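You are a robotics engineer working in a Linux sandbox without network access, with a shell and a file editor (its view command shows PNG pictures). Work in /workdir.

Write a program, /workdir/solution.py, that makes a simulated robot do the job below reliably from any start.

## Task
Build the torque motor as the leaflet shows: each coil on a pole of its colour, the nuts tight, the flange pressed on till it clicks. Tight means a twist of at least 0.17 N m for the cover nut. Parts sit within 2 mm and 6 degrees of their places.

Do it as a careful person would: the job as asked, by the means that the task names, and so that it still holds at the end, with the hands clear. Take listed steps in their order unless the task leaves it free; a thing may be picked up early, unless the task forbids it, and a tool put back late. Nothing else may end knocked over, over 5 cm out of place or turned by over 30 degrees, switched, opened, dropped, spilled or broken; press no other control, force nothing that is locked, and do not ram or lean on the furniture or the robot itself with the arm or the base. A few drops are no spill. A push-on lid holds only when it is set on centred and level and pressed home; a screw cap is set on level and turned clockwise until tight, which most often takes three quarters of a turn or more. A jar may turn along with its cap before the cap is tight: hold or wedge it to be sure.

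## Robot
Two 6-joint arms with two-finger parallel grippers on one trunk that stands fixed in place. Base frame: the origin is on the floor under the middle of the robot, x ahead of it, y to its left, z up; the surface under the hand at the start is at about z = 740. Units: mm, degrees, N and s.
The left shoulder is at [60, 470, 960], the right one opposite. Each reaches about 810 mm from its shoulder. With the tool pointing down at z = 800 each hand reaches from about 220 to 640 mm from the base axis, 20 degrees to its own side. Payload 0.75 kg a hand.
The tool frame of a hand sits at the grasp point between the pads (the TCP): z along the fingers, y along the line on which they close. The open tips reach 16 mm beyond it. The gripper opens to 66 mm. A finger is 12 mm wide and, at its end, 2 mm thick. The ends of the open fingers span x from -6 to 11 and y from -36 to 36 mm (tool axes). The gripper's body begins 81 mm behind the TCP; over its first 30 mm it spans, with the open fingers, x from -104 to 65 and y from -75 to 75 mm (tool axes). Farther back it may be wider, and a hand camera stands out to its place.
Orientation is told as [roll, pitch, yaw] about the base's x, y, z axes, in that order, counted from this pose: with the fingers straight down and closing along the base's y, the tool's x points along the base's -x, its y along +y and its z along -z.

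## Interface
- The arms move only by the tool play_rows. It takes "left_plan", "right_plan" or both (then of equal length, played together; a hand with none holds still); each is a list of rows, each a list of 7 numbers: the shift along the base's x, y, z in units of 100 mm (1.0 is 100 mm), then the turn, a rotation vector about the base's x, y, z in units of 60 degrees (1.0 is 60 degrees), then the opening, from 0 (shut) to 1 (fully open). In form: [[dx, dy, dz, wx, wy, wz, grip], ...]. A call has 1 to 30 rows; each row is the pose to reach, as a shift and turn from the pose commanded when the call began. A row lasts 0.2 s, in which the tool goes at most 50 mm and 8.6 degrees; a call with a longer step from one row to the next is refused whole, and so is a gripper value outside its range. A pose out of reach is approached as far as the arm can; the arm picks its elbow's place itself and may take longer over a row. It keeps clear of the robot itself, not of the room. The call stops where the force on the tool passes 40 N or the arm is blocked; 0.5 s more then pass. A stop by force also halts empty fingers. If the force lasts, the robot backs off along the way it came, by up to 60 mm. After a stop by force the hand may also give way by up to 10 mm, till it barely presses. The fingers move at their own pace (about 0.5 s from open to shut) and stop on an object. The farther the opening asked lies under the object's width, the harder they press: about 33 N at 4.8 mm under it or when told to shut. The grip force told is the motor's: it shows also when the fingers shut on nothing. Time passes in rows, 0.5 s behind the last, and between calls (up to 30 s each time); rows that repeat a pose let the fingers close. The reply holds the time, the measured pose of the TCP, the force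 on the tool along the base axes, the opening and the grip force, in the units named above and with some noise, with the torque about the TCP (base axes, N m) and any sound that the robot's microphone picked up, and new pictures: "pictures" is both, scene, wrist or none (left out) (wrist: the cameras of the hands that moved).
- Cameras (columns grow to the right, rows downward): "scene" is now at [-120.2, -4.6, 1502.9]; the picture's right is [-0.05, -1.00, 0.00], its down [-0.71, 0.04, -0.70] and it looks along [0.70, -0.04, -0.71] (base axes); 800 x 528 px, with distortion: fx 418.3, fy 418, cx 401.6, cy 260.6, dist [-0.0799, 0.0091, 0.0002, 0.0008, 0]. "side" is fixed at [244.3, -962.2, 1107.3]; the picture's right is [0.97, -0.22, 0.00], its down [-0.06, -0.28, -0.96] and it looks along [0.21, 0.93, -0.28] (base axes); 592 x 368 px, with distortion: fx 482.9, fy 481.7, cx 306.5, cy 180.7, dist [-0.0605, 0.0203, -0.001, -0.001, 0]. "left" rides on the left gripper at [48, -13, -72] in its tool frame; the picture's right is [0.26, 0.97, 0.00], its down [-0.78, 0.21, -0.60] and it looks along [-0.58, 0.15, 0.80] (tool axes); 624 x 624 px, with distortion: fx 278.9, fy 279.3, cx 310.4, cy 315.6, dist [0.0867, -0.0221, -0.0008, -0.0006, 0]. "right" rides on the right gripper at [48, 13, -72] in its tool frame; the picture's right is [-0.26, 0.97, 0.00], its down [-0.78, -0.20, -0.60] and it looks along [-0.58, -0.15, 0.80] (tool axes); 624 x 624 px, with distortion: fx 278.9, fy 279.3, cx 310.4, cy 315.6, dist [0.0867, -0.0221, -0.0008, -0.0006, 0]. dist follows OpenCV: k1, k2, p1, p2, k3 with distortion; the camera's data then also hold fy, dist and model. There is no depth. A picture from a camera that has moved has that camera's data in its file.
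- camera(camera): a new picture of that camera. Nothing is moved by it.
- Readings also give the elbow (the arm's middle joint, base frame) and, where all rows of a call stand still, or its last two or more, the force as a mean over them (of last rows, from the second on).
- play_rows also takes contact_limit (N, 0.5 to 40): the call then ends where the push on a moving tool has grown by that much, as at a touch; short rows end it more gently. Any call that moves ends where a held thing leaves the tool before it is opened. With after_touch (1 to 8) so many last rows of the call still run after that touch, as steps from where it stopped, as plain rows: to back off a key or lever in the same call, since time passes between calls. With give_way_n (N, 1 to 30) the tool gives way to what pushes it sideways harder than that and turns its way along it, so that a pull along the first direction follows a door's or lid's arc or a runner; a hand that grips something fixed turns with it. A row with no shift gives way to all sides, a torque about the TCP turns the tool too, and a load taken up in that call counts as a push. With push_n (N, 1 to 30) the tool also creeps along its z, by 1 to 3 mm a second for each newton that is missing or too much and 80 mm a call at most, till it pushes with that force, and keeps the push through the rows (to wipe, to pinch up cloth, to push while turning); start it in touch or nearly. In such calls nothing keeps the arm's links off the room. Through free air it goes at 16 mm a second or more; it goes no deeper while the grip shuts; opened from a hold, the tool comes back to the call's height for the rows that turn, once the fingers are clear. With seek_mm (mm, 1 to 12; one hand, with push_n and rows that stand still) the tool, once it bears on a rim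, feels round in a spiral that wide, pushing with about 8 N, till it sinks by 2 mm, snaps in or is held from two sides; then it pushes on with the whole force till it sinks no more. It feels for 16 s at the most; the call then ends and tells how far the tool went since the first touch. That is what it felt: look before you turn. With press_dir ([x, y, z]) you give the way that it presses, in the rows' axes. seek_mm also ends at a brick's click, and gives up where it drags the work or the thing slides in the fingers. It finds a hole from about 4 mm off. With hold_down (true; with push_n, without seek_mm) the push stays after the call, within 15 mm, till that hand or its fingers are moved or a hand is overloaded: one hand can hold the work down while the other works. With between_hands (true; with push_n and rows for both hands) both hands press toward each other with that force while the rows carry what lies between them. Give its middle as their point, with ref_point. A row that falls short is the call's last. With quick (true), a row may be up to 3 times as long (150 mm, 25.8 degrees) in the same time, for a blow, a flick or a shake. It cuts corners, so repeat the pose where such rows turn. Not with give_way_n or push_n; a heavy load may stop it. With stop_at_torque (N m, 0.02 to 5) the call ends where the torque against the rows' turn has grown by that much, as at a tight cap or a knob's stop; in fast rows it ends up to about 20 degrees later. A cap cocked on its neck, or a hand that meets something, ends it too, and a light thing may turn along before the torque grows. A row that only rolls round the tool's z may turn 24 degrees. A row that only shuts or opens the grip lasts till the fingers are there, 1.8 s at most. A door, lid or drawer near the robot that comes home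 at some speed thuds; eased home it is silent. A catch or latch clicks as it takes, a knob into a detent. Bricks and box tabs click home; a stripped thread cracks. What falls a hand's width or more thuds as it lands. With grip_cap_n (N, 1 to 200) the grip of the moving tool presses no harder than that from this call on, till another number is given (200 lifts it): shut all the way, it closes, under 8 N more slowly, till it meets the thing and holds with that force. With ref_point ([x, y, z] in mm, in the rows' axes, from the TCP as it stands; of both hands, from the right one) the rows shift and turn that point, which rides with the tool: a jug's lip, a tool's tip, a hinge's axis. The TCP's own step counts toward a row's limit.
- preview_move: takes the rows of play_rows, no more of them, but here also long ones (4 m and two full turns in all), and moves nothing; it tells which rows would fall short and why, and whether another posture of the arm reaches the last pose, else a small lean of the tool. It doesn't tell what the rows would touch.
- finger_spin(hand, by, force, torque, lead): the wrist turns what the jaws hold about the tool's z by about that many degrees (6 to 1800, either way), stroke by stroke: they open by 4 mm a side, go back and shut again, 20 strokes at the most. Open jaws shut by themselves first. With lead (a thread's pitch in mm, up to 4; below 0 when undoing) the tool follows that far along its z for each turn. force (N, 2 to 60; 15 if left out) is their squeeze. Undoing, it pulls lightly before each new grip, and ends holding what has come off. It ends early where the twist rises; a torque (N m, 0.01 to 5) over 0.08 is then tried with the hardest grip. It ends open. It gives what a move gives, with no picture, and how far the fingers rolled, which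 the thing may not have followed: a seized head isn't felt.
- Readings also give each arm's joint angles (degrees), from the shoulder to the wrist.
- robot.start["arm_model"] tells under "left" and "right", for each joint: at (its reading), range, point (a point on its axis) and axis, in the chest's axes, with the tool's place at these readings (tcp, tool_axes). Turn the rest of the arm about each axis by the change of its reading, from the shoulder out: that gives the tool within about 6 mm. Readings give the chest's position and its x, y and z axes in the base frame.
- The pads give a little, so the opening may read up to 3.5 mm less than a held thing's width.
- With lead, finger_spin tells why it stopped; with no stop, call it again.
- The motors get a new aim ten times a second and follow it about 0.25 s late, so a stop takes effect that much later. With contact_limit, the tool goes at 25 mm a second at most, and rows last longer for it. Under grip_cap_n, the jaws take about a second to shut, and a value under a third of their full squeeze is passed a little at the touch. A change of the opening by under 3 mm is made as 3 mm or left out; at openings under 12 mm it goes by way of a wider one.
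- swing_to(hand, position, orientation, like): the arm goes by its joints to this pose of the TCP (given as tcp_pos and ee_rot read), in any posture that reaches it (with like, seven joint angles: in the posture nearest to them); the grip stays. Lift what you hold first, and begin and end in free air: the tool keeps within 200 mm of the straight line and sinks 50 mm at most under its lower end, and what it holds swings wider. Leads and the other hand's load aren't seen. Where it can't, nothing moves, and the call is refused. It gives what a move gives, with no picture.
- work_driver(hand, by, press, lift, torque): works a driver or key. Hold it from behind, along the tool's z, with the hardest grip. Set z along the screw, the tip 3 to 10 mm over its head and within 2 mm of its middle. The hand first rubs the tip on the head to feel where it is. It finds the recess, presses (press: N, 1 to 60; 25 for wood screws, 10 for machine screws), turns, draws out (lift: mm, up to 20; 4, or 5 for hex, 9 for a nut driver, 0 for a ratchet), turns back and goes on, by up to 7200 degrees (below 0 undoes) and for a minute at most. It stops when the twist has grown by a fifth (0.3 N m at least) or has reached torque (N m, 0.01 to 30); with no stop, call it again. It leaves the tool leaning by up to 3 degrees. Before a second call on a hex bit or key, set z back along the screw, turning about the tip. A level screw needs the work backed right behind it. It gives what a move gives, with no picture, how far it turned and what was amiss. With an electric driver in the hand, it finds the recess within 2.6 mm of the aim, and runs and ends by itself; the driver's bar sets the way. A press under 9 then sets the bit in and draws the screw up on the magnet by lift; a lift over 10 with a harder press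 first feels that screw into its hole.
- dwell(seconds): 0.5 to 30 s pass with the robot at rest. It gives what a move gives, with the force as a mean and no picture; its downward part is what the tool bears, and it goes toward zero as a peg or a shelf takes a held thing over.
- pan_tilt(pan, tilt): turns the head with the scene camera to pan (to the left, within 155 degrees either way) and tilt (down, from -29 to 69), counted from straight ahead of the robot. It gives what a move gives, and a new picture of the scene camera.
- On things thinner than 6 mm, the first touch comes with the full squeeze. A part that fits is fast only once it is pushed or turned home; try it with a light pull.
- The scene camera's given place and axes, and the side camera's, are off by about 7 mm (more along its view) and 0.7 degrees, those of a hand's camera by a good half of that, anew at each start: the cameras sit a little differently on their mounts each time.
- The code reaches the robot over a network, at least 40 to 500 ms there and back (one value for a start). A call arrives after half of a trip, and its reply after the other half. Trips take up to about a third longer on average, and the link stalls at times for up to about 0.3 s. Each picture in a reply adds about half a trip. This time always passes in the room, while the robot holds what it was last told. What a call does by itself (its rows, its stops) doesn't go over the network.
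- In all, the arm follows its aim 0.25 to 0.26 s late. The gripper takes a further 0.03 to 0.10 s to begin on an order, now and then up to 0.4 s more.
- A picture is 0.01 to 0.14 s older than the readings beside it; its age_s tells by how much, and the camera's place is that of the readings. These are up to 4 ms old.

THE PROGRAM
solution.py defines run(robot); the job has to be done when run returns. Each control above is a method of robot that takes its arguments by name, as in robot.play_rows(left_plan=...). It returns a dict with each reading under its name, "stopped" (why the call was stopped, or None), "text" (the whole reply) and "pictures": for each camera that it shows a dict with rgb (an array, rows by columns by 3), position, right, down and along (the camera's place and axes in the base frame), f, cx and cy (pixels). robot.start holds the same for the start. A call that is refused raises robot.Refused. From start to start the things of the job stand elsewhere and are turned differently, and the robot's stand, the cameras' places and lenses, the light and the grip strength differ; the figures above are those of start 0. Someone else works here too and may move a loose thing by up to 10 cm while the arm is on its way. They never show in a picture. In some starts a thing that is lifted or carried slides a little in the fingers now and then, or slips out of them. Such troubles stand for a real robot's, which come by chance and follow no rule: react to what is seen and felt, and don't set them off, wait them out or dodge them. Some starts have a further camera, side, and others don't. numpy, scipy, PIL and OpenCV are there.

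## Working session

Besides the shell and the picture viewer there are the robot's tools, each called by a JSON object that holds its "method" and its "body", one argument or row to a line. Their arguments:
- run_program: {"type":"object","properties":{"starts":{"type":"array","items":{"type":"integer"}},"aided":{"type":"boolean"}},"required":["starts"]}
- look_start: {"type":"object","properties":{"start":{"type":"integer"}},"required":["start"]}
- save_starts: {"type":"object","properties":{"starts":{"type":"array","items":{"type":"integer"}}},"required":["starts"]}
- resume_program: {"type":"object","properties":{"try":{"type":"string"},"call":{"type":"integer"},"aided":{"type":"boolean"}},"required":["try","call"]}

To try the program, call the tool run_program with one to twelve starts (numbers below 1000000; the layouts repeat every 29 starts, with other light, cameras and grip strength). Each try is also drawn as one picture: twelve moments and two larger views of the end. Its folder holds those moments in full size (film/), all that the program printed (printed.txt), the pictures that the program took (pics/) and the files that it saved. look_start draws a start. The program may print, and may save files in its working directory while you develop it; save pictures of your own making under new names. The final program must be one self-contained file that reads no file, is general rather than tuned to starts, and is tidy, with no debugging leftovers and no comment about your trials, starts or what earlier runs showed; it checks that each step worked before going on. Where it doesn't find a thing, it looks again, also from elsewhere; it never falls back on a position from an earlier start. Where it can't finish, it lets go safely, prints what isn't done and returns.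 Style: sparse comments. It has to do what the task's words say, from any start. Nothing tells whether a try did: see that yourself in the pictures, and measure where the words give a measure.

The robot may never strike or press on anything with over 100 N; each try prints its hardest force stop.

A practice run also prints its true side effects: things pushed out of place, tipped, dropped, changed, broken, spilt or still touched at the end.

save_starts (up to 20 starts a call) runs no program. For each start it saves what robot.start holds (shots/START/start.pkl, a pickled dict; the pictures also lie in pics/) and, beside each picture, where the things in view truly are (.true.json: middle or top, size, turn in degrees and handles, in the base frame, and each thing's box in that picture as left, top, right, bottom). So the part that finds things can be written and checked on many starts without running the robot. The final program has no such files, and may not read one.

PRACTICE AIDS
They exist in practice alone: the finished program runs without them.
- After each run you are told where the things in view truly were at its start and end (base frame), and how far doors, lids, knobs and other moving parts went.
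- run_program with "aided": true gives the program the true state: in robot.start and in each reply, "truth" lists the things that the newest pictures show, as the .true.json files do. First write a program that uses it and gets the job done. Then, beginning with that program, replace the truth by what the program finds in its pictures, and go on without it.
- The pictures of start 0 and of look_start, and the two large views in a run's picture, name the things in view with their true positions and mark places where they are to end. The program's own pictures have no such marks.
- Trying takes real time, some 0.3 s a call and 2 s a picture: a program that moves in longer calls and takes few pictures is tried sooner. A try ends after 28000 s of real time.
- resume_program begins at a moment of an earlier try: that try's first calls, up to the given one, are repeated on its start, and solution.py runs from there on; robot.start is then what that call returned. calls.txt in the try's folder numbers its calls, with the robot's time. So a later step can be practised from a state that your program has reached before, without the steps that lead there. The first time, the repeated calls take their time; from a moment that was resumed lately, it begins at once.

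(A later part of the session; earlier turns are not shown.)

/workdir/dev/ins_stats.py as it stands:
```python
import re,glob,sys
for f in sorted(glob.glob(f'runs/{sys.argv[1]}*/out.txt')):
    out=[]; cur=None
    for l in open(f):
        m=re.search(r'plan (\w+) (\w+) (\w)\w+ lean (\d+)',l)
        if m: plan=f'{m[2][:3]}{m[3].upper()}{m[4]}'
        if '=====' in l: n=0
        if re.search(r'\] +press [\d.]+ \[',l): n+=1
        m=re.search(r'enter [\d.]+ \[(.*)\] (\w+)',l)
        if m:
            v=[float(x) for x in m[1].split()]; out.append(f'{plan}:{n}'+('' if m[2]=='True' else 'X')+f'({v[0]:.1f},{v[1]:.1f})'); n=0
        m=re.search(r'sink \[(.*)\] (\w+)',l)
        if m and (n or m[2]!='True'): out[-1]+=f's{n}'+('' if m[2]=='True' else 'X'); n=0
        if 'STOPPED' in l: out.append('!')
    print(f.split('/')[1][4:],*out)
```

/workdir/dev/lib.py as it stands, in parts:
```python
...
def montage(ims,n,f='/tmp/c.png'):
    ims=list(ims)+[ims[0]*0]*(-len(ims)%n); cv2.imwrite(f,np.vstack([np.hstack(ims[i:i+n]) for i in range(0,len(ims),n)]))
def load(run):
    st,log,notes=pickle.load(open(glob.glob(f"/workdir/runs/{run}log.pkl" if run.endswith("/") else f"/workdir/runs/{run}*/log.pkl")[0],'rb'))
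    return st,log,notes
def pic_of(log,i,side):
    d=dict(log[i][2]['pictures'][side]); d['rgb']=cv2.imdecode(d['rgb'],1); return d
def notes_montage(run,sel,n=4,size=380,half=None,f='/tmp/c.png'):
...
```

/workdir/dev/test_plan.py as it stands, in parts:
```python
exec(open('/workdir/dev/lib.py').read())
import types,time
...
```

{"method": "run_program", "body": {
  "starts": [36,46,47,49,52,53,55,56,44,51,59,64]
}}

```text
start 36: the program ran to its end; ended at 1547 s after 711 calls; force stops 0; side effects: none; picture: runs/025_start36/film.png
truly, at the start (base frame, mm): motor stator middle [449.0, 96.0, 776.0], turned -88.0 degrees; red coil middle [545.0, 389.0, 752.0], turned -149.0 degrees; yellow coil middle [353.0, 273.0, 752.0], turned 52.0 degrees; blue coil middle [581.0, 172.0, 752.0], turned -136.0 degrees; red coil middle [599.0, 240.0, 752.0], turned -71.0 degrees; yellow coil middle [300.0, 314.0, 752.0], turned 10.0 degrees; blue coil middle [300.0, 177.0, 752.0], turned 41.0 degrees; ball bearing middle [516.0, -74.0, 745.0], turned 132.0 degrees; magnet rotor middle [299.0, -183.0, 761.0], turned -165.0 degrees; motor cover middle [525.0, -257.0, 750.0], turned -117.0 degrees; output flange middle [516.0, 279.0, 747.0], turned -129.0 degrees; cover nut middle [570.0, -12.0, 749.0], turned 157.0 degrees; cover nut middle [447.0, -53.0, 749.0], turned -38.0 degrees; cover nut middle [633.0, 116.0, 749.0], turned 76.0 degrees; green plug middle [430.0, -468.0, 747.0], turned 1.0 degrees; orange plug middle [480.0, -498.0, 747.0], turned 1.0 degrees
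truly, at the end (base frame, mm): motor stator middle [448.0, 96.0, 776.0], turned -88.0 degrees; red coil middle [446.0, 142.0, 768.0], turned -139.0 degrees; yellow coil middle [407.0, 118.0, 768.0], turned 32.0 degrees; blue coil middle [409.0, 72.0, 768.0], turned -156.0 degrees; red coil middle [449.0, 51.0, 768.0], turned -11.0 degrees; yellow coil middle [488.0, 75.0, 768.0], turned -60.0 degrees; blue coil middle [487.0, 121.0, 768.0], turned 40.0 degrees; ball bearing middle [448.0, 96.0, 789.0], turned 170.0 degrees; magnet rotor middle [448.0, 96.0, 805.0], turned -138.0 degrees; motor cover middle [448.0, 96.0, 806.0], turned -88.0 degrees; output flange middle [448.0, 96.0, 828.0], turned -79.0 degrees; cover nut middle [411.0, 156.0, 810.0], turned 79.0 degrees; cover nut middle [518.0, 99.0, 810.0], turned -78.0 degrees; cover nut middle [415.0, 35.0, 810.0], turned -5.0 degrees; yellow plug middle [330.0, -568.0, 747.0], turned 1.0 degrees; green plug middle [430.0, -468.0, 747.0], turned 1.0 degrees

start 46: the program ran to its end; ended at 1315 s after 695 calls; force stops 0; side effects: none; picture: runs/025_start46/film.png
truly, at the start (base frame, mm): motor stator middle [462.0, -144.0, 776.0], turned -94.0 degrees; red coil middle [334.0, -226.0, 752.0], turned -150.0 degrees; yellow coil middle [587.0, 205.0, 752.0], turned -148.0 degrees; blue coil middle [317.0, 61.0, 752.0], turned 59.0 degrees; red coil middle [509.0, 52.0, 752.0], turned 80.0 degrees; yellow coil middle [392.0, 149.0, 752.0], turned 107.0 degrees; blue coil middle [550.0, -8.0, 752.0], turned 135.0 degrees; ball bearing middle [418.0, 24.0, 745.0], turned -8.0 degrees; magnet rotor middle [325.0, -409.0, 761.0], turned -4.0 degrees; motor cover middle [538.0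, -390.0, 750.0], turned -98.0 degrees; output flange middle [598.0, -150.0, 747.0], turned -78.0 degrees; cover nut middle [616.0, -26.0, 749.0], turned -75.0 degrees; cover nut middle [313.0, 123.0, 749.0], turned 88.0 degrees; cover nut middle [294.0, -160.0, 749.0], turned -44.0 degrees
truly, at the end (base frame, mm): motor stator middle [462.0, -144.0, 776.0], turned -94.0 degrees; red coil middle [459.0, -190.0, 768.0], turned -149.0 degrees; yellow coil middle [424.0, -119.0, 768.0], turned -157.0 degrees; blue coil middle [421.0, -165.0, 768.0], turned 59.0 degrees; red coil middle [465.0, -99.0, 768.0], turned 1.0 degrees; yellow coil middle [500.0, -170.0, 768.0], turned 48.0 degrees; blue coil middle [503.0, -124.0, 768.0], turned 96.0 degrees; ball bearing middle [462.0, -145.0, 789.0], turned -17.0 degrees; magnet rotor middle [462.0, -145.0, 805.0], turned 26.0 degrees; motor cover middle [462.0, -144.0, 806.0], turned -94.0 degrees; output flange middle [462.0, -145.0, 828.0], turned -67.0 degrees; cover nut middle [423.0, -203.0, 810.0], turned -136.0 degrees; cover nut middle [431.0, -82.0, 810.0], turned 32.0 degrees; cover nut middle [531.0, -149.0, 810.0], turned -142.0 degrees; green plug middle [430.0, -668.0, 747.0], turned 1.0 degrees; orange plug middle [480.0, -698.0, 747.0], turned 1.0 degrees

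start 47: the program ran to its end; ended at 1180 s after 622 calls; force stops 0; side effects: none; picture: runs/025_start47/film.png
truly, at the start (base frame, mm): motor stator middle [512.0, 134.0, 776.0], turned 176.0 degrees; red coil middle [340.0, 443.0, 752.0], turned -120.0 degrees; yellow coil middle [623.0, 364.0, 752.0], turned -147.0 degrees; blue coil middle [380.0, 166.0, 752.0], turned 72.0 degrees; red coil middle [511.0, 346.0, 752.0], turned 69.0 degrees; yellow coil middle [373.0, 350.0, 752.0], turned 130.0 degrees; blue coil middle [343.0, 223.0, 752.0], turned 168.0 degrees; ball bearing middle [313.0, 283.0, 745.0], turned -22.0 degrees; magnet rotor middle [336.0, -109.0, 761.0], turned 158.0 degrees; motor cover middle [521.0, -148.0, 750.0], turned -85.0 degrees; output flange middle [613.0, 272.0, 747.0], turned 81.0 degrees; cover nut middle [347.0, 70.0, 749.0], turned 151.0 degrees; cover nut middle [289.0, 170.0, 749.0], turned -32.0 degrees; cover nut middle [483.0, 283.0, 749.0], turned 73.0 degrees
truly, at the end (base frame, mm): motor stator middle [511.0, 134.0, 776.0], turned 177.0 degrees; red coil middle [557.0, 132.0, 768.0], turned -18.0 degrees; yellow coil middle [486.0, 96.0, 768.0], turned -126.0 degrees; blue coil middle [532.0, 93.0, 768.0], turned 3.0 degrees; red coil middle [465.0, 137.0, 768.0], turned 70.0 degrees; yellow coil middle [536.0, 173.0, 768.0], turned 121.0 degrees; blue coil middle [490.0, 175.0, 768.0], turned 179.0 degrees; ball bearing middle [511.0, 134.0, 789.0], turned -22.0 degrees; magnet rotor middle [511.0, 134.0, 805.0], turned -172.0 degrees; motor cover middle [511.0, 134.0, 806.0], turned -63.0 degrees; output flange middle [511.0, 134.0, 828.0], turned 91.0 degrees; cover nut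 middle [507.0, 64.0, 810.0], turned 113.0 degrees; cover nut middle [452.0, 172.0, 810.0], turned -44.0 degrees; cover nut middle [573.0, 166.0, 810.0], turned 27.0 degrees; green plug middle [430.0, -468.0, 747.0], turned 1.0 degrees; yellow plug middle [330.0, -568.0, 747.0], turned 1.0 degrees

start 49: the program ran to its end; ended at 1320 s after 740 calls; force stops 0; side effects: none; picture: runs/025_start49/film.png
truly, at the start (base frame, mm): motor stator middle [486.0, 24.0, 776.0], turned -85.0 degrees; red coil middle [308.0, 69.0, 752.0], turned 19.0 degrees; yellow coil middle [509.0, 205.0, 752.0], turned -70.0 degrees; blue coil middle [292.0, 390.0, 752.0], turned 110.0 degrees; red coil middle [316.0, -3.0, 752.0], turned -86.0 degrees; yellow coil middle [613.0, 71.0, 752.0], turned -121.0 degrees; blue coil middle [583.0, 196.0, 752.0], turned -9.0 degrees; ball bearing middle [435.0, 222.0, 745.0], turned 163.0 degrees; magnet rotor middle [347.0, -252.0, 761.0], turned -35.0 degrees; motor cover middle [557.0, -191.0, 750.0], turned 86.0 degrees; output flange middle [531.0, 351.0, 747.0], turned -88.0 degrees; cover nut middle [345.0, 391.0, 749.0], turned 152.0 degrees; cover nut middle [343.0, -126.0, 749.0], turned 179.0 degrees; cover nut middle [354.0, -65.0, 749.0], turned -11.0 degrees
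truly, at the end (base frame, mm): motor stator middle [486.0, 25.0, 776.0], turned -86.0 degrees; red coil middle [489.0, -21.0, 768.0], turned -1.0 degrees; yellow coil middle [444.0, 45.0, 768.0], turned -90.0 degrees; blue coil middle [524.0, 50.0, 768.0], turned -10.0 degrees; red coil middle [483.0, 70.0, 768.0], turned -66.0 degrees; yellow coil middle [527.0, 5.0, 768.0], turned -92.0 degrees; blue coil middle [448.0, -1.0, 768.0], turned -29.0 degrees; ball bearing middle [486.0, 25.0, 789.0], turned -177.0 degrees; magnet rotor middle [486.0, 25.0, 805.0], turned 26.0 degrees; motor cover middle [486.0, 24.0, 806.0], turned 154.0 degrees; output flange middle [486.0, 25.0, 828.0], turned -148.0 degrees; cover nut middle [447.0, 83.0, 810.0], turned -48.0 degrees; cover nut middle [455.0, -38.0, 810.0], turned 141.0 degrees; cover nut middle [556.0, 30.0, 810.0], turned -6.0 degrees; green plug middle [430.0, -518.0, 747.0], turned 1.0 degrees; yellow plug middle [330.0, -618.0, 747.0], turned 1.0 degrees

start 52: the program ran to its end; ended at 1417 s after 779 calls; force stops 0; side effects: none; picture: runs/025_start52/film.png
truly, at the start (base frame, mm): motor stator middle [462.0, -26.0, 776.0], turned -43.0 degrees; red coil middle [480.0, 345.0, 752.0], turned -140.0 degrees; yellow coil middle [557.0, 182.0, 752.0], turned 127.0 degrees; blue coil middle [621.0, 293.0, 752.0], turned -107.0 degrees; red coil middle [379.0, 133.0, 752.0], turned -84.0 degrees; yellow coil middle [655.0, 57.0, 752.0], turned 67.0 degrees; blue coil middle [313.0, 61.0, 752.0], turned -179.0 degrees; ball bearing middle [667.0, 237.0, 745.0], turned -99.0 degrees; magnet rotor middle [384.0, -308.0, 761.0], turned 8.0 degrees; motor cover middle [593.0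, -333.0, 750.0], turned 62.0 degrees; output flange middle [387.0, 273.0, 747.0], turned 140.0 degrees; cover nut middle [648.0, -87.0, 749.0], turned -78.0 degrees; cover nut middle [352.0, -186.0, 749.0], turned 170.0 degrees; cover nut middle [476.0, 196.0, 749.0], turned 112.0 degrees
truly, at the end (base frame, mm): motor stator middle [462.0, -27.0, 776.0], turned -43.0 degrees; red coil middle [496.0, -58.0, 768.0], turned 158.0 degrees; yellow coil middle [418.0, -40.0, 768.0], turned 108.0 degrees; blue coil middle [472.0, 18.0, 768.0], turned -126.0 degrees; red coil middle [428.0, 5.0, 768.0], turned -43.0 degrees; yellow coil middle [506.0, -13.0, 768.0], turned 48.0 degrees; blue coil middle [452.0, -71.0, 768.0], turned -128.0 degrees; ball bearing middle [462.0, -27.0, 789.0], turned -129.0 degrees; magnet rotor middle [462.0, -27.0, 805.0], turned 88.0 degrees; motor cover middle [462.0, -27.0, 806.0], turned 77.0 degrees; output flange middle [462.0, -27.0, 828.0], turned -178.0 degrees; cover nut middle [483.0, -94.0, 810.0], turned -144.0 degrees; cover nut middle [393.0, -11.0, 810.0], turned 103.0 degrees; cover nut middle [509.0, 25.0, 810.0], turned 31.0 degrees; green plug middle [480.0, -568.0, 747.0], turned 1.0 degrees; yellow plug middle [380.0, -668.0, 747.0], turned 1.0 degrees

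start 53: the program ran to its end; ended at 1334 s after 706 calls; force stops 0; side effects: none; picture: runs/025_start53/film.png
truly, at the start (base frame, mm): motor stator middle [475.0, -201.0, 776.0], turned -89.0 degrees; red coil middle [578.0, -49.0, 752.0], turned 160.0 degrees; yellow coil middle [310.0, -56.0, 752.0], turned -42.0 degrees; blue coil middle [349.0, 47.0, 752.0], turned -9.0 degrees; red coil middle [594.0, 72.0, 752.0], turned 134.0 degrees; yellow coil middle [285.0, 7.0, 752.0], turned 89.0 degrees; blue coil middle [600.0, -151.0, 752.0], turned 39.0 degrees; ball bearing middle [611.0, 9.0, 745.0], turned -90.0 degrees; magnet rotor middle [366.0, -484.0, 761.0], turned 80.0 degrees; motor cover middle [539.0, -414.0, 750.0], turned -83.0 degrees; output flange middle [569.0, 160.0, 747.0], turned -57.0 degrees; cover nut middle [478.0, 44.0, 749.0], turned -94.0 degrees; cover nut middle [381.0, 145.0, 749.0], turned 19.0 degrees; cover nut middle [419.0, -49.0, 749.0], turned -62.0 degrees
truly, at the end (base frame, mm): motor stator middle [474.0, -202.0, 776.0], turned -89.0 degrees; red coil middle [474.0, -156.0, 768.0], turned 110.0 degrees; yellow coil middle [514.0, -224.0, 768.0], turned -83.0 degrees; blue coil middle [514.0, -178.0, 768.0], turned -69.0 degrees; red coil middle [475.0, -248.0, 768.0], turned 134.0 degrees; yellow coil middle [434.0, -179.0, 768.0], turned 69.0 degrees; blue coil middle [435.0, -225.0, 768.0], turned 129.0 degrees; ball bearing middle [474.0, -202.0, 789.0], turned -100.0 degrees; magnet rotor middle [474.0, -202.0, 805.0], turned 110.0 degrees; motor cover middle [475.0, -201.0, 806.0], turned -89.0 degrees; output flange middle [474.0, -202.0, 828.0], turned -107.0 degrees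; cover nut middle [440.0, -263.0, 810.0], turned 168.0 degrees; cover nut middle [544.0, -201.0, 810.0], turned -43.0 degrees; cover nut middle [438.0, -142.0, 810.0], turned -135.0 degrees; green plug middle [430.0, -718.0, 747.0], turned 1.0 degrees; small impeller middle [535.0, 690.0, 770.0], turned -90.0 degrees

start 55: the program ran to its end; ended at 1375 s after 752 calls; force stops 0; side effects: none; picture: runs/025_start55/film.png
truly, at the start (base frame, mm): motor stator middle [518.0, -167.0, 776.0], turned -92.0 degrees; red coil middle [538.0, 31.0, 752.0], turned -37.0 degrees; yellow coil middle [397.0, 123.0, 752.0], turned -67.0 degrees; blue coil middle [387.0, -41.0, 752.0], turned 121.0 degrees; red coil middle [445.0, -17.0, 752.0], turned 44.0 degrees; yellow coil middle [618.0, -27.0, 752.0], turned -45.0 degrees; blue coil middle [401.0, 240.0, 752.0], turned 135.0 degrees; ball bearing middle [482.0, 184.0, 745.0], turned 108.0 degrees; magnet rotor middle [395.0, -382.0, 761.0], turned -75.0 degrees; motor cover middle [684.0, -483.0, 750.0], turned -175.0 degrees; output flange middle [657.0, 239.0, 747.0], turned 62.0 degrees; cover nut middle [563.0, -23.0, 749.0], turned 171.0 degrees; cover nut middle [446.0, 55.0, 749.0], turned -177.0 degrees; cover nut middle [348.0, -170.0, 749.0], turned -121.0 degrees
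truly, at the end (base frame, mm): motor stator middle [516.0, -167.0, 776.0], turned -92.0 degrees; red coil middle [518.0, -121.0, 768.0], turned -97.0 degrees; yellow coil middle [555.0, -192.0, 768.0], turned -67.0 degrees; blue coil middle [476.0, -189.0, 768.0], turned 121.0 degrees; red coil middle [515.0, -213.0, 768.0], turned 24.0 degrees; yellow coil middle [477.0, -143.0, 768.0], turned -74.0 degrees; blue coil middle [557.0, -146.0, 768.0], turned 55.0 degrees; ball bearing middle [516.0, -167.0, 789.0], turned 48.0 degrees; magnet rotor middle [516.0, -167.0, 805.0], turned -55.0 degrees; motor cover middle [516.0, -168.0, 806.0], turned -92.0 degrees; output flange middle [516.0, -167.0, 828.0], turned 2.0 degrees; cover nut middle [479.0, -227.0, 810.0], turned 70.0 degrees; cover nut middle [483.0, -106.0, 810.0], turned 121.0 degrees; cover nut middle [586.0, -170.0, 810.0], turned -113.0 degrees; green plug middle [480.0, -668.0, 747.0], turned 1.0 degrees; yellow plug middle [380.0, -768.0, 747.0], turned 1.0 degrees

start 56: the program ran to its end; ended at 1343 s after 713 calls; force stops 0; side effects: none; picture: runs/025_start56/film.png
truly, at the start (base frame, mm): motor stator middle [501.0, 2.0, 776.0], turned -84.0 degrees; red coil middle [376.0, -52.0, 752.0], turned -166.0 degrees; yellow coil middle [379.0, 328.0, 752.0], turned 37.0 degrees; blue coil middle [624.0, 181.0, 752.0], turned 41.0 degrees; red coil middle [395.0, 209.0, 752.0], turned -6.0 degrees; yellow coil middle [483.0, 296.0, 752.0], turned 34.0 degrees; blue coil middle [374.0, 64.0, 752.0], turned -89.0 degrees; ball bearing middle [479.0, 163.0, 745.0], turned -102.0 degrees; magnet rotor middle [394.0, -223.0, 761.0], turned 164.0 degrees; motor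 cover middle [583.0, -230.0, 750.0], turned 175.0 degrees; output flange middle [583.0, 353.0, 747.0], turned -1.0 degrees; cover nut middle [656.0, -97.0, 749.0], turned 60.0 degrees; cover nut middle [449.0, 224.0, 749.0], turned -4.0 degrees; cover nut middle [555.0, 129.0, 749.0], turned -25.0 degrees
truly, at the end (base frame, mm): motor stator middle [500.0, 2.0, 776.0], turned -84.0 degrees; red coil middle [506.0, -43.0, 768.0], turned -175.0 degrees; yellow coil middle [543.0, -16.0, 768.0], turned 77.0 degrees; blue coil middle [538.0, 29.0, 768.0], turned 21.0 degrees; red coil middle [495.0, 48.0, 768.0], turned -7.0 degrees; yellow coil middle [459.0, 21.0, 768.0], turned 4.0 degrees; blue coil middle [464.0, -25.0, 768.0], turned -69.0 degrees; ball bearing middle [501.0, 2.0, 789.0], turned -84.0 degrees; magnet rotor middle [501.0, 2.0, 805.0], turned -136.0 degrees; motor cover middle [501.0, 2.0, 806.0], turned 156.0 degrees; output flange middle [501.0, 2.0, 828.0], turned -11.0 degrees; cover nut middle [459.0, 59.0, 810.0], turned 60.0 degrees; cover nut middle [472.0, -62.0, 810.0], turned -50.0 degrees; cover nut middle [570.0, 10.0, 810.0], turned -21.0 degrees; green plug middle [480.0, -518.0, 747.0], turned 1.0 degrees; yellow plug middle [380.0, -618.0, 747.0], turned 1.0 degrees

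start 44: the program ran to its end; ended at 855 s after 586 calls; force stops 12, the hardest at 40 N; side effects: none; picture: runs/025_start44/film.png
truly, at the start (base frame, mm): motor stator middle [585.0, -50.0, 776.0], turned -159.0 degrees; red coil middle [311.0, 43.0, 752.0], turned 44.0 degrees; yellow coil middle [373.0, 150.0, 752.0], turned -52.0 degrees; blue coil middle [579.0, 100.0, 752.0], turned 32.0 degrees; red coil middle [439.0, -12.0, 752.0], turned 87.0 degrees; yellow coil middle [368.0, -75.0, 752.0], turned 51.0 degrees; blue coil middle [677.0, 211.0, 752.0], turned 27.0 degrees; ball bearing middle [371.0, 236.0, 745.0], turned -157.0 degrees; magnet rotor middle [410.0, -266.0, 761.0], turned -99.0 degrees; motor cover middle [598.0, -285.0, 750.0], turned -175.0 degrees; output flange middle [447.0, 168.0, 747.0], turned -34.0 degrees; cover nut middle [634.0, 118.0, 749.0], turned 11.0 degrees; cover nut middle [350.0, -149.0, 749.0], turned 139.0 degrees; cover nut middle [303.0, -200.0, 749.0], turned 36.0 degrees
truly, at the end (base frame, mm): motor stator middle [585.0, -51.0, 776.0], turned -159.0 degrees; red coil middle [628.0, -35.0, 768.0], turned -27.0 degrees; yellow coil middle [592.0, -5.0, 768.0], turned -3.0 degrees; blue coil middle [549.0, -22.0, 768.0], turned 41.0 degrees; red coil middle [542.0, -67.0, 768.0], turned 107.0 degrees; yellow coil middle [577.0, -96.0, 768.0], turned -10.0 degrees; blue coil middle [620.0, -80.0, 768.0], turned -13.0 degrees; ball bearing middle [584.0, -51.0, 789.0], turned 166.0 degrees; magnet rotor middle [579.0, -58.0, 815.0], turned -139.0 degrees; motor cover middle [598.0, -285.0, 750.0], turned -175.0 degrees; output flange middle [447.0, 168.0, 747.0], turned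 -34.0 degrees; cover nut middle [634.0, 118.0, 749.0], turned 11.0 degrees; cover nut middle [350.0, -149.0, 749.0], turned 139.0 degrees; cover nut middle [303.0, -200.0, 749.0], turned 36.0 degrees; green plug middle [480.0, -568.0, 747.0], turned 1.0 degrees; yellow plug middle [380.0, -668.0, 747.0], turned 1.0 degrees
Gave up because the right hand did not see the stator. Not done: magnet rotor, motor cover, cover nut, cover nut, cover nut, output flange

start 51: the program ran to its end; ended at 1756 s after 1148 calls; force stops 17, the hardest at 40 N; side effects: none; picture: runs/025_start51/film.png
truly, at the start (base frame, mm): motor stator middle [615.0, -68.0, 776.0], turned 4.0 degrees; red coil middle [380.0, 356.0, 752.0], turned 70.0 degrees; yellow coil middle [350.0, 234.0, 752.0], turned 146.0 degrees; blue coil middle [478.0, 13.0, 752.0], turned 17.0 degrees; red coil middle [482.0, 300.0, 752.0], turned -179.0 degrees; yellow coil middle [400.0, 98.0, 752.0], turned 129.0 degrees; blue coil middle [633.0, 163.0, 752.0], turned -172.0 degrees; ball bearing middle [404.0, 183.0, 745.0], turned 179.0 degrees; magnet rotor middle [417.0, -208.0, 761.0], turned 179.0 degrees; motor cover middle [605.0, -283.0, 750.0], turned 80.0 degrees; output flange middle [485.0, 135.0, 747.0], turned -91.0 degrees; cover nut middle [465.0, -52.0, 749.0], turned 154.0 degrees; cover nut middle [385.0, -59.0, 749.0], turned -86.0 degrees; cover nut middle [425.0, 26.0, 749.0], turned 92.0 degrees; green plug middle [480.0, -518.0, 747.0], turned 1.0 degrees
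truly, at the end (base frame, mm): motor stator middle [615.0, -68.0, 776.0], turned 4.0 degrees; red coil middle [569.0, -71.0, 768.0], turned 60.0 degrees; yellow coil middle [635.0, -26.0, 768.0], turned 157.0 degrees; blue coil middle [641.0, -106.0, 768.0], turned -24.0 degrees; red coil middle [661.0, -65.0, 768.0], turned 145.0 degrees; yellow coil middle [594.0, -109.0, 768.0], turned 75.0 degrees; blue coil middle [589.0, -29.0, 768.0], turned 78.0 degrees; ball bearing middle [615.0, -67.0, 789.0], turned 116.0 degrees; magnet rotor middle [615.0, -67.0, 805.0], turned 135.0 degrees; motor cover middle [606.0, -285.0, 750.0], turned 75.0 degrees; output flange middle [485.0, 135.0, 747.0], turned -91.0 degrees; cover nut middle [465.0, -52.0, 749.0], turned 154.0 degrees; cover nut middle [385.0, -59.0, 749.0], turned -86.0 degrees; cover nut middle [425.0, 26.0, 749.0], turned 92.0 degrees; yellow plug middle [380.0, -618.0, 747.0], turned 1.0 degrees; green plug middle [480.0, -518.0, 747.0], turned 1.0 degrees
Gave up because the motor cover does not sit well in the fingers. Not done: motor cover, cover nut, cover nut, cover nut, output flange

start 59: the program ran to its end; ended at 1461 s after 792 calls; force stops 0; side effects: none; picture: runs/025_start59/film.png
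truly, at the start (base frame, mm): motor stator middle [519.0, -97.0, 776.0], turned 3.0 degrees; red coil middle [543.0, 154.0, 752.0], turned 91.0 degrees; yellow coil middle [334.0, 0.0, 752.0], turned 42.0 degrees; blue coil middle [521.0, 39.0, 752.0], turned -158.0 degrees; red coil middle [361.0, 238.0, 752.0], turned -55.0 degrees; yellow coil middle [356.0, -65.0, 752.0], turned -119.0 degrees; blue coil middle [306.0, 172.0, 752.0], turned -124.0 degrees; ball bearing middle [606.0, 42.0, 745.0], turned -160.0 degrees; magnet rotor middle [316.0, -306.0, 761.0], turned 5.0 degrees; motor cover middle [508.0, -407.0, 750.0], turned 14.0 degrees; output flange middle [658.0, 228.0, 747.0], turned -78.0 degrees; cover nut middle [385.0, 169.0, 749.0], turned -22.0 degrees; cover nut middle [451.0, 97.0, 749.0], turned 9.0 degrees; cover nut middle [378.0, -209.0, 749.0], turned 159.0 degrees
truly, at the end (base frame, mm): motor stator middle [518.0, -98.0, 776.0], turned 2.0 degrees; red coil middle [564.0, -96.0, 768.0], turned 29.0 degrees; yellow coil middle [497.0, -138.0, 768.0], turned 11.0 degrees; blue coil middle [543.0, -137.0, 768.0], turned 151.0 degrees; red coil middle [473.0, -99.0, 768.0], turned -107.0 degrees; yellow coil middle [540.0, -57.0, 768.0], turned -70.0 degrees; blue coil middle [494.0, -59.0, 768.0], turned -175.0 degrees; ball bearing middle [519.0, -98.0, 789.0], turned -172.0 degrees; magnet rotor middle [518.0, -97.0, 805.0], turned 84.0 degrees; motor cover middle [519.0, -98.0, 806.0], turned 2.0 degrees; output flange middle [518.0, -97.0, 828.0], turned -134.0 degrees; cover nut middle [459.0, -135.0, 810.0], turned 139.0 degrees; cover nut middle [580.0, -131.0, 810.0], turned -106.0 degrees; cover nut middle [516.0,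 -28.0, 810.0], turned 88.0 degrees; green plug middle [430.0, -618.0, 747.0], turned 1.0 degrees; orange plug middle [480.0, -648.0, 747.0], turned 1.0 degrees

start 64: the program ran to its end; ended at 1112 s after 527 calls; force stops 0; side effects: none; picture: runs/025_start64/film.png
truly, at the start (base frame, mm): motor stator middle [581.0, -113.0, 776.0], turned 163.0 degrees; red coil middle [340.0, 35.0, 752.0], turned 162.0 degrees; yellow coil middle [427.0, 184.0, 752.0], turned -119.0 degrees; blue coil middle [569.0, 265.0, 752.0], turned 73.0 degrees; red coil middle [505.0, 33.0, 752.0], turned 108.0 degrees; yellow coil middle [388.0, -114.0, 752.0], turned 7.0 degrees; blue coil middle [451.0, 66.0, 752.0], turned 26.0 degrees; ball bearing middle [365.0, 178.0, 745.0], turned 112.0 degrees; magnet rotor middle [389.0, -291.0, 761.0], turned -108.0 degrees; motor cover middle [648.0, -398.0, 750.0], turned 102.0 degrees; output flange middle [644.0, 47.0, 747.0], turned 78.0 degrees; cover nut middle [395.0, -34.0, 749.0], turned 114.0 degrees; cover nut middle [330.0, -180.0, 749.0], turned 63.0 degrees; cover nut middle [422.0, 15.0, 749.0], turned 75.0 degrees; green plug middle [480.0, -568.0, 747.0], turned 1.0 degrees
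truly, at the end (base frame, mm): motor stator middle [581.0, -113.0, 776.0], turned 163.0 degrees; red coil middle [536.0, -99.0, 768.0], turned 142.0 degrees; yellow coil middle [456.0, 222.0, 755.0], turned -40.0 degrees; blue coil middle [569.0, 265.0, 752.0], turned 73.0 degrees; red coil middle [625.0, -126.0, 768.0], turned 118.0 degrees; yellow coil middle [547.0, -144.0, 768.0], turned 27.0 degrees; blue coil middle [451.0, 66.0, 752.0], turned 26.0 degrees; ball bearing middle [365.0, 178.0, 745.0], turned 112.0 degrees; magnet rotor middle [389.0, -291.0, 761.0], turned -108.0 degrees; motor cover middle [648.0, -398.0, 750.0], turned 102.0 degrees; output flange middle [644.0, 47.0, 747.0], turned 78.0 degrees; cover nut middle [395.0, -34.0, 749.0], turned 114.0 degrees; cover nut middle [330.0, -180.0, 749.0], turned 63.0 degrees; cover nut middle [422.0, 15.0, 749.0], turned 75.0 degrees; green plug middle [480.0, -568.0, 747.0], turned 1.0 degrees; yellow plug middle [380.0, -668.0, 747.0], turned 1.0 degrees
Gave up because no yellow coil was found. Not done: yellow coil, blue coil, blue coil, ball bearing, magnet rotor, motor cover, cover nut, cover nut, cover nut, output flange
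```

```bash
cd /workdir; grep -H -E "TROUBLE|left the tool|is_on.*False|confirm.*False|Error" runs/025*/out.txt | sed 's/runs.025_start//; s/.out.txt//' | cut -c1-150; python dev/ins_stats.py 025
```

```text
44:[82 134s] TROUBLE Trouble the red coil does not sit well in the fingers
44:[378 546s]     is_on [-4.1  -1.03 46.43] False
44:[492 656s] TROUBLE Trouble the magnet rotor did not go on
44:[514 698s] TROUBLE Trouble the right hand did not see the stator
44:[531 735s] TROUBLE Trouble the right hand did not see the stator
44:[548 773s] TROUBLE Trouble the right hand did not see the stator
44:[565 810s] TROUBLE Trouble the right hand did not see the stator
44:[582 847s] TROUBLE Trouble the right hand did not see the stator
49:[175 243s] TROUBLE Trouble the yellow coil does not sit well in the fingers
51:[137 237s] TROUBLE Trouble the red coil does not sit well in the fingers
51:[196 345s] TROUBLE Trouble the red coil does not sit well in the fingers
51:[257 445s] TROUBLE Trouble the red coil does not sit well in the fingers
51:[334 564s] TROUBLE Trouble the red coil does not sit well in the fingers
51:[737 1151s] TROUBLE Trouble the motor cover does not sit well in the fingers
51:[786 1236s] TROUBLE Trouble the motor cover does not sit well in the fingers
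51:[818 1300s] STOPPED stopped in row 1 (right hand): the held thing left the tool; the commanded pose is now the measured one
51:[894 1406s] TROUBLE Trouble the motor cover does not sit well in the fingers
51:[1065 1616s] TROUBLE Trouble the motor cover did not go on
51:[1135 1734s] TROUBLE Trouble the motor cover does not sit well in the fingers
52:[94 149s] TROUBLE Trouble the red coil does not sit well in the fingers
56:[124 212s]   confirm yellow coil left False [367.74 330.36] [0. 0.]
64:[146 242s] STOPPED stopped in row 5 (left hand): the held thing left the tool; the commanded pose is now the measured one
64:[223 414s] TROUBLE Trouble no yellow coil was found
64:[298 586s] TROUBLE Trouble no yellow coil was found
64:[373 758s] TROUBLE Trouble no yellow coil was found
64:[448 931s] TROUBLE Trouble no yellow coil was found
64:[523 1104s] TROUBLE Trouble no yellow coil was found
start36 coiL8:2(0.4,0.3) coiL8:2(0.3,0.6) coiL0:2(-0.3,0.2) coiL8:11(-0.6,-0.3) coiL0:1(0.1,-0.0) coiL16:2(-0.0,-0.4) beaL0:2(-0.1,-0.0) rotL0:1(-0.3,1.4) rotL0:2(0.2,-0.0) covL0:1(0.1,0.8) covL0:8(-0.2,0.3) nutL28:1(-0.2,0.2) ! ! ! nutL28:5(-0.3,0.5) ! ! ! nutL0:2(-0.6,0.7) ! ! flaL0:9(-1.0,0.2)
start44 coiR22:2(0.0,0.4) coiR40:2(-0.3,0.0) coiR40:1(0.2,-0.1) coiR22:2(-0.2,0.1) coiL40:2(-0.2,-0.1) coiL34:2(0.3,-0.2) coiR34:8(0.3,-0.7) beaR28:2(0.2,0.8) rotR34:1(0.1,0.3) ! ! rotR34:20(0.7,0.5) ! ! ! ! rotR34:28X(3.6,1.7) ! ! ! ! rotR34:24X(3.0,1.9) ! !
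start46 coiR0:5(0.1,-0.3) coiR0:2(-0.2,-0.2) coiR0:2(-0.2,-0.5) coiR0:2(-0.3,0.2) coiR8:6(0.1,0.6) coiR28:1(-0.0,-0.3) beaR16:2(0.3,0.0) rotR0:1(-0.1,-0.1) rotR0:2(0.2,0.4) covR0:1(-1.2,-0.1) covR0:2(0.5,0.7) nutR0:2(-0.8,-0.3) ! ! ! nutR22:2(-0.5,-0.6) ! ! ! nutR0:1(-1.0,0.3) ! ! flaR0:1(-0.2,-0.1)
start47 coiL0:1(0.1,-0.0) coiL16:2(-0.1,0.1) coiL0:2(-0.1,0.1) coiL8:2(-0.0,-0.0) coiL0:2(-0.4,0.0) coiL16:2(0.5,0.2) beaL0:2(0.3,0.1) rotL22:2(-1.7,-0.1) rotL22:1(0.1,0.0) covL8:2(0.1,0.5) covL8:2(-0.6,-0.6) nutL16:6(-1.4,-0.7) ! ! ! nutL8:9(-1.0,-0.5) ! ! ! nutL0:2(0.6,-1.4) ! ! ! flaL8:1(-0.9,-0.4)
start49 coiL8:21(0.7,-0.3) coiR16:1(0.5,-0.2) coiL8:2(0.4,0.2) coiL34:2(0.3,-0.6) coiL34:3(0.5,-0.0) coiL16:11(-0.0,-0.8) coiL22:11(-0.1,-0.2) beaL16:2(-0.3,-0.2) rotR34:1(-0.8,-0.1) rotR34:2(0.1,-0.1) covR28:1(-0.8,-0.2) covR28:9(-0.3,-0.6) nutL28:1(-0.1,0.0) ! ! nutR8:2(-0.6,0.0) ! ! ! nutL0:6(0.4,0.6) ! ! ! flaL16:5(-0.5,1.1)
start51 coiR28:2(0.3,0.1) coiR45:10(-0.1,0.3) ! ! coiR45:12(0.2,0.2) coiR45:11(0.3,-0.1) ! coiR45:22(0.5,-0.5) coiR45:9(0.6,-0.2) coiR28:1(-0.3,-0.2) ! coiR45:10(-0.1,0.1) ! coiR34:20(0.0,-0.0) coiR34:2(-0.2,-0.3) beaR34:2(0.8,0.4) rotR40:2(-1.1,-0.5) rotR40:2(0.1,0.2) covR40:1(-0.2,0.1) ! covR40:24(1.0,0.8) covR40:5(-0.6,0.2) covR40:2(0.2,0.2) ! covR40:3(-0.1,-0.4) covR40:22(0.4,0.2) covR34:3(-0.4,-0.9) ! ! ! covR34:24X(1.1,2.4) covR34:2(-0.1,-0.3) ! ! ! ! covR34:24X(1.0,1.6) covR34:2(0.2,-0.7) ! ! ! covR34:24X(1.2,2.0) ! covR40:1(0.9,-0.5) covR40:7(1.1,0.1)
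start52 coiL8:2(-0.1,0.5) coiL34:2(0.4,0.0) coiL34:8(0.7,0.7) coiL16:2(0.1,0.3) coiR22:2(0.1,-0.4) coiR8:2(0.2,-0.1) coiL16:2(-0.1,-0.2) beaL28:21(1.2,-0.1) rotR22:2(0.3,1.0) rotR22:2(0.2,0.7) covR16:2(0.3,0.7) covR16:1(0.1,-0.2) nutL22:7(-0.7,-1.1) ! ! ! nutR0:1(0.4,-0.3) ! ! ! nutR0:2(-0.1,0.3) ! ! ! flaL22:10(-0.3,0.3)
start53 coiR28:2(0.0,-0.1) coiR0:2(0.1,-0.2) coiR0:1(-0.2,-0.2) coiR0:2(-0.2,0.1) coiR8:2(-0.1,-0.5) coiR22:2(-0.1,0.6) beaR0:2(0.0,0.2) rotR0:1(-1.5,-0.1) rotR0:9(-0.4,-0.5) covR0:2(-1.2,0.0) covR0:2(-0.8,0.2) nutR0:6(-1.4,0.6) ! ! ! nutR28:2(-0.6,0.2) ! ! ! nutR0:2(-0.5,-0.1) ! ! flaR0:1(-0.8,0.1)
start55 coiR8:9(0.2,-0.8) coiR34:8(0.0,-0.0) coiR34:2(-0.0,0.0) coiR0:2(0.1,-0.3) coiR0:9(-0.0,-0.4) coiR8:2(-0.1,-0.4) beaR0:9(0.6,-0.3) rotR0:2(0.7,0.1) rotR0:2(0.4,-0.1) covR16:11(0.5,-1.4) covR16:19(-0.2,-0.8) nutR16:2(0.8,0.0) ! nutR28:2(0.4,-0.2) ! nutR28:2(0.0,-0.5) flaR0:2(-0.1,-0.2)
start56 coiL8:2(-0.1,0.6) coiR16:1(0.1,0.1) coiL8:2(-0.1,0.5) coiL28:2(-0.2,-0.3) coiR16:2(-0.0,0.4) coiL22:2(0.2,0.1) beaL22:2(0.1,-0.6) rotR34:1(-0.7,-0.5) rotR34:20(0.3,-0.3) covR22:1(-0.8,0.2) covR22:1(-1.0,-0.3) nutL34:1(0.1,0.3) ! ! ! nutL28:5(-0.5,2.1) ! ! ! nutR34:9(0.4,-0.2) ! ! ! flaL22:5(-0.2,1.3)
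start59 coiR0:2(-0.1,-0.1) coiR28:2(0.0,-0.6) coiR0:5(0.1,-0.1) coiR22:2(0.2,0.1) coiR34:2(0.0,-0.1) coiR8:2(0.2,-0.3) beaR8:1(0.3,-0.0) rotR16:2(-0.1,0.3) rotR16:9(-0.4,-0.5) covR16:1(-0.9,-0.5) covR16:19(-0.4,-0.0) nutR22:7(-0.7,-0.6) ! ! ! nutR34:2(-0.5,-0.3) ! ! ! nutR0:1(-0.6,-0.9) ! ! flaR16:2(-0.7,-0.4)
start64 coiR16:2(0.2,-0.4) coiR34:11(0.3,-0.1) coiR8:2(-0.3,-0.1) !
```

```bash
cd /workdir; sed -n '/===== magnet/,$p' runs/025_start44/out.txt | cut -c1-175 | head -90
```

```text
[314 474s] ===== magnet rotor
[314 474s]   plan magnet rotor right lean 34 take -20 give 40 cost 48.5 [ 410.93 -269.96] seat [0. 0. 0.] cpu 0.1
[316 480s]   confirm magnet rotor right True [ 410.93 -269.96] [-1.99  2.41]
[316 480s]   plan magnet rotor right lean 34 take 80 give 40 cost 48.5 [ 408.93 -267.55] seat [0. 0. 0.] cpu 0.1
[318 486s]   locate magnet rotor t [ 408.34 -266.17  739.51] tilt [-0.19  0.1 ] yaw -0.0 sup 0.85/295 
[319 487s]   settle 0.5 0 [-0.43 -0.53 -1.14] [-0.2   0.39  0.08]
[320 489s]   settle 0.5 0 [ 0.2  -0.21 -0.6 ] [-0.09 -0.03  0.12]
[324 496s]   held magnet rotor t [586.72 -55.29 832.67] tilt [0.16 0.3 ] yaw -39.8 sup 0.75/216 
[324 496s]   sight motor stator t [586.82 -53.47 740.  ] tilt [0. 0.] yaw -39.7 sup 0.00/0 
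[326 498s]   held magnet rotor t [586.88 -53.58 815.64] tilt [0.14 0.17] yaw -39.9 sup 0.74/216 
[326 498s]   sight motor stator t [586.25 -53.45 740.25] tilt [0.28 0.11] yaw -40.1 sup 0.59/41 
[328 500s]   settle 0.5 2 [0.25 0.26 0.44] [0.08 0.17 0.35]
[328 500s]     hover 65.5 [ 0.12  0.89 68.44] 
[329 501s]     press 6.9 [ 0.09  0.28 62.12] 
[329 501s]     enter 65.5 [ 0.09  0.28 62.12] True
[333 504s]   settle 0.7 4 [ 0.21 -0.28 -0.17] [0.04 0.   0.39]
[333 504s]     hover 55.5 [ 0.46  0.5  57.83] 
[334 505s]     press 6.3 [ 0.89 -0.28 55.67] 
[335 506s]     press 7.2 [ 0.67  0.08 53.03] 
[342 512s]   settle 0.9 7 [-0.21 -0.45 -1.4 ] [-0.17  0.39  0.41]
[342 512s]     hover 55.5 [-0.19 -2.02 56.6 ] 
[343 513s]     press 4.1 [-0.67 -2.12 55.75] 
[344 514s]     press 4 [-1.82 -1.07 55.51] 
[345 515s]     press 4 [ 1.81 -1.7  55.51] 
[346 516s]     press 4 [-1.26 -0.27 54.74] 
[347 517s]     press 4 [ 1.5  -0.81 54.9 ] 
[348 518s]     press 4 [-1.56  0.15 55.11] 
[349 519s]     press 4 [ 1.92  0.   54.82] 
[350 520s]     press 4 [-1.34  0.62 54.82] 
[351 521s]     press 4 [ 1.87  0.17 54.93] 
[352 522s]     press 4 [-0.99  1.67 54.83] 
[353 523s]     press 4 [ 1.91  1.47 54.76] 
[353 523s]     feel 55.5 [ 1.91  1.47 54.76] 
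[354 524s] STOPPED stopped in row 3 (right hand): the force on the tool passed its limit at 40 N (the readings are from after the stop); the commande
[357 528s] STOPPED stopped in row 3 (right hand): the force on the tool passed its limit at 40 N (the readings are from after the stop); the commande
[360 530s]   settle 0.5 7 [-0.33 -0.01 -0.53] [0.09 0.26 1.45]
[360 530s]     hover 55.5 [-0.56 -1.77 57.47] 
[361 531s]     press 5.0 [ 0.22 -1.52 57.16] 
[362 532s]     press 7 [-2.02 -1.59 55.9 ] 
[363 533s]     press 7 [ 0.7  -2.16 55.49] 
[364 534s]     press 7 [-0.82 -1.58 55.31] 
[365 535s]     press 7 [ 1.53  0.37 55.41] 
[366 536s]     press 7 [-0.45  0.24 53.44] 
[367 537s]     press 7 [ 0.71  0.54 52.82] 
[367 537s]     feel 55.5 [ 0.71  0.54 52.82] 
[367 537s]     enter 55.5 [ 0.71  0.54 52.82] True
[369 539s]     press 4 [ 0.48  0.58 51.9 ] 
[373 542s]     press 6 [ 0.11  0.82 47.56] 
[375 544s]     press 8 [ 0.45  0.76 47.1 ] 
[377 546s]     press 10 [ 0.47  0.76 44.76] 
[377 546s]     sink [ 0.47  0.76 44.76] 
[378 546s]   held magnet rotor t [587.32 -53.1  784.33] tilt [ 0.51 -0.75] yaw -40.1 sup 0.72/216 
[378 546s]   sight motor stator t [591.17 -55.38 737.92] tilt [-0.49 -0.09] yaw -40.7 sup 0.43/108 
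[378 546s]     is_on [-4.1  -1.03 46.43] False
[379 549s] STOPPED stopped in row 8 (right hand): the force on the tool passed its limit at 40 N (the readings are from after the stop); the commande
[381 554s] STOPPED stopped in row 18 (right hand): the force on the tool passed its limit at 40 N (the readings are from after the stop); the command
[383 555s]   held magnet rotor t [587.23 -53.22 792.49] tilt [ 1.38 -1.78] yaw -40.2 sup 0.72/215 
[383 555s]   sight motor stator t [586.57 -53.68 740.4 ] tilt [ 0.19 -0.11] yaw -40.0 sup 0.49/87 
[388 559s]   settle 0.8 5 [ 0.32  0.03 -0.34] [ 0.13 -0.17 -0.25]
[388 559s]     hover 65.5 [ 0.36  0.85 67.65] 
[389 560s]     press 6.2 [ 0.42  0.49 67.26] 
[390 561s]     press 8.8 [-0.07 -0.98 63.64] 
[401 572s] STOPPED stopped in row 1 (right hand): the force on the tool passed its limit at 40 N (the readings are from after the stop); the commande
[403 574s]   settle 1.9 13 [ 0.02 -1.02 -2.8 ] [-0.54  0.07  0.02]
[403 574s]     hover 65.5 [ 0.34 -2.36 65.21] 
[404 574s]     press 2.7 [ 0.47 -1.9  65.71] 
[405 575s]     press 4 [-3.6  -1.79 65.8 ] 
[406 576s]     press 4 [ 2.2  -2.67 66.08] 
[407 577s]     press 4 [-2.5  -1.11 66.49] 
[408 578s]     press 4 [ 2.3  -1.88 66.66] 
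[409 579s]     press 4 [-3.01  0.43 67.1 ] 
[410 580s]     press 4 [ 2.62 -0.15 68.16] 
[411 581s]     press 4 [-2.45  2.29 68.61] 
[412 582s]     press 4 [ 3.3   1.04 68.46] 
[413 583s]     press 4 [-1.99  3.22 68.89] 
[414 584s]     press 4 [ 2.77  2.23 68.77] 
[414 584s]     feel 65.5 [ 2.77  2.23 68.77] 
[416 586s] STOPPED stopped in row 1 (right hand): the force on the tool passed its limit at 40 N (the readings are from after the stop); the commande
[421 590s]   settle 0.8 7 [-0.14 -0.13 -1.27] [-0.15  0.12  0.37]
[421 590s]     hover 65.5 [-0.35 -1.79 66.73] 
[422 591s]     press 4.2 [-0.73 -1.73 66.94] 
[423 591s]     press 7 [-4.01 -2.56 64.87] 
[424 592s]     press 7 [ 2.37 -2.14 65.23] 
[425 593s]     press 7 [-3.03 -1.37 64.77] 
[426 594s]     press 7 [ 3.62 -0.27 66.11] 
[427 595s]     press 7 [-2.41  0.81 65.58] 
[428 596s]     press 7 [ 3.41 -0.01 65.98] 
[429 597s]     press 7 [-2.48  1.21 65.9 ] 
[430 598s]     press 7 [ 2.87  0.29 65.6 ] 
[431 599s]     press 7 [-2.26  3.03 66.59] 
```

```bash
cd /workdir; cat > /tmp/v.py <<'E'
exec(open('/workdir/dev/lib.py').read())
ims=[]
for s,c in ((44,82),(49,175),(51,137),(51,196),(51,257),(51,334),(52,94),(51,737),(51,786),(51,894),(51,1135),(51,135)):
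    st,log,notes=load(f'025_start{s}/')
    i=c-1
    while not log[i][2]['pictures']: i-=1
    side=list(log[i][2]['pictures'])[0]
    im=pic_of(log,i,side)['rgb'][...,::-1]
    im=cv2.resize(im[100:480,120:500] if c<700 else im,(380,380),interpolation=cv2.INTER_AREA); cv2.putText(im,f'{s} {i+1} {side}',(3,14),0,.5,(255,255,255),1); ims.append(im)
montage(ims,4)
E
python /tmp/v.py; for x in 44:82 49:175 51:137 52:94; do s=${x%:*}; c=${x#*:}; grep -B9 "^\[$c .*TROUBLE" runs/025_start$s/out.txt | cut -c1-140; echo; done
```

```text
[72 125s]   sight motor stator t [587.45 -53.75 740.45] tilt [0.09 0.78] yaw -39.5 sup 0.68/209 
[74 127s]   held red coil t [632.36 -37.36 792.76] tilt [ 0.58 -0.89] yaw -70.2 sup 0.86/160 
[74 127s]   sight motor stator t [588.13 -53.92 740.45] tilt [ 0.01 -0.19] yaw -39.7 sup 0.80/235 
[77 130s]   settle 0.6 2 [-0.07  0.3   0.23] [ 0.14 -0.17  0.09]
[77 130s]     hover 41 [-0.12  0.77 43.73] 
[78 131s]     press 6.7 [-0.08  0.08 39.39] 
[79 131s]     press 5.4 [-0.26  0.02 37.59] 
[79 131s]     enter 41 [-0.26  0.02 37.59] True
[81 133s]     sink [-0.04  0.78 29.12] 
[82 134s] TROUBLE Trouble the red coil does not sit well in the fingers

[165 234s]   held yellow coil t [529.51   6.19 791.37] tilt [-0.49 -1.1 ] yaw 10.3 sup 0.68/157 
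[165 234s]   sight motor stator t [486.69  25.62 740.35] tilt [ 0.07 -0.05] yaw 34.9 sup 0.68/443 
[169 238s]   settle 0.5 3 [ 0.32 -0.18  0.68] [-0.21 -0.29 -0.12]
[169 238s]     hover 41 [ 0.24 -0.97 44.18] 
[170 238s]     press 7.2 [ 0.28 -0.75 39.49] 
[171 239s]     press 5.5 [ 0.28 -0.56 38.06] 
[171 239s]     enter 41 [ 0.28 -0.56 38.06] True
[174 242s]     press 4 [ 0.47 -0.41 26.67] 
[174 242s]     sink [ 0.47 -0.41 26.67] 
[175 243s] TROUBLE Trouble the yellow coil does not sit well in the fingers

[130 230s]     press 4 [ 0.16 -1.8  40.77] 
[131 231s]     press 4 [-0.34  0.3  40.14] 
[132 232s]     press 4 [ 0.42 -0.63 39.44] 
[133 233s]     press 4 [-0.08  0.26 36.08] 
[133 233s]     feel 41 [-0.08  0.26 36.08] 
[133 233s]     enter 41 [-0.08  0.26 36.08] True
[135 235s]     press 4 [ 0.09 -0.43 29.52] 
[136 236s]     press 6 [ 0.16 -0.07 26.83] 
[136 236s]     sink [ 0.16 -0.07 26.83] 
[137 237s] TROUBLE Trouble the red coil does not sit well in the fingers

[81 137s]   sight motor stator t [461.61 -27.79 740.68] tilt [ 0.07 -0.16] yaw -43.4 sup 0.73/275 
[83 139s]   held red coil t [494.69 -59.23 793.85] tilt [-0.59 -1.14] yaw -79.6 sup 0.83/161 
[83 139s]   sight motor stator t [461.3  -28.01 740.85] tilt [ 0.02 -0.16] yaw -43.4 sup 0.77/298 
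[89 145s]   settle 1.0 5 [-0.36 -0.02 -1.48] [ 0.05  0.15 -0.09]
[89 145s]     hover 41 [ 0.38 -0.34 42.02] 
[90 146s]     press 5.0 [ 0.7  -0.55 39.74] 
[91 146s]     press 5.7 [ 0.43  0.03 37.54] 
[91 146s]     enter 41 [ 0.43  0.03 37.54] True
[93 148s]     sink [ 0.44  0.19 27.77] 
[94 149s] TROUBLE Trouble the red coil does not sit well in the fingers
```

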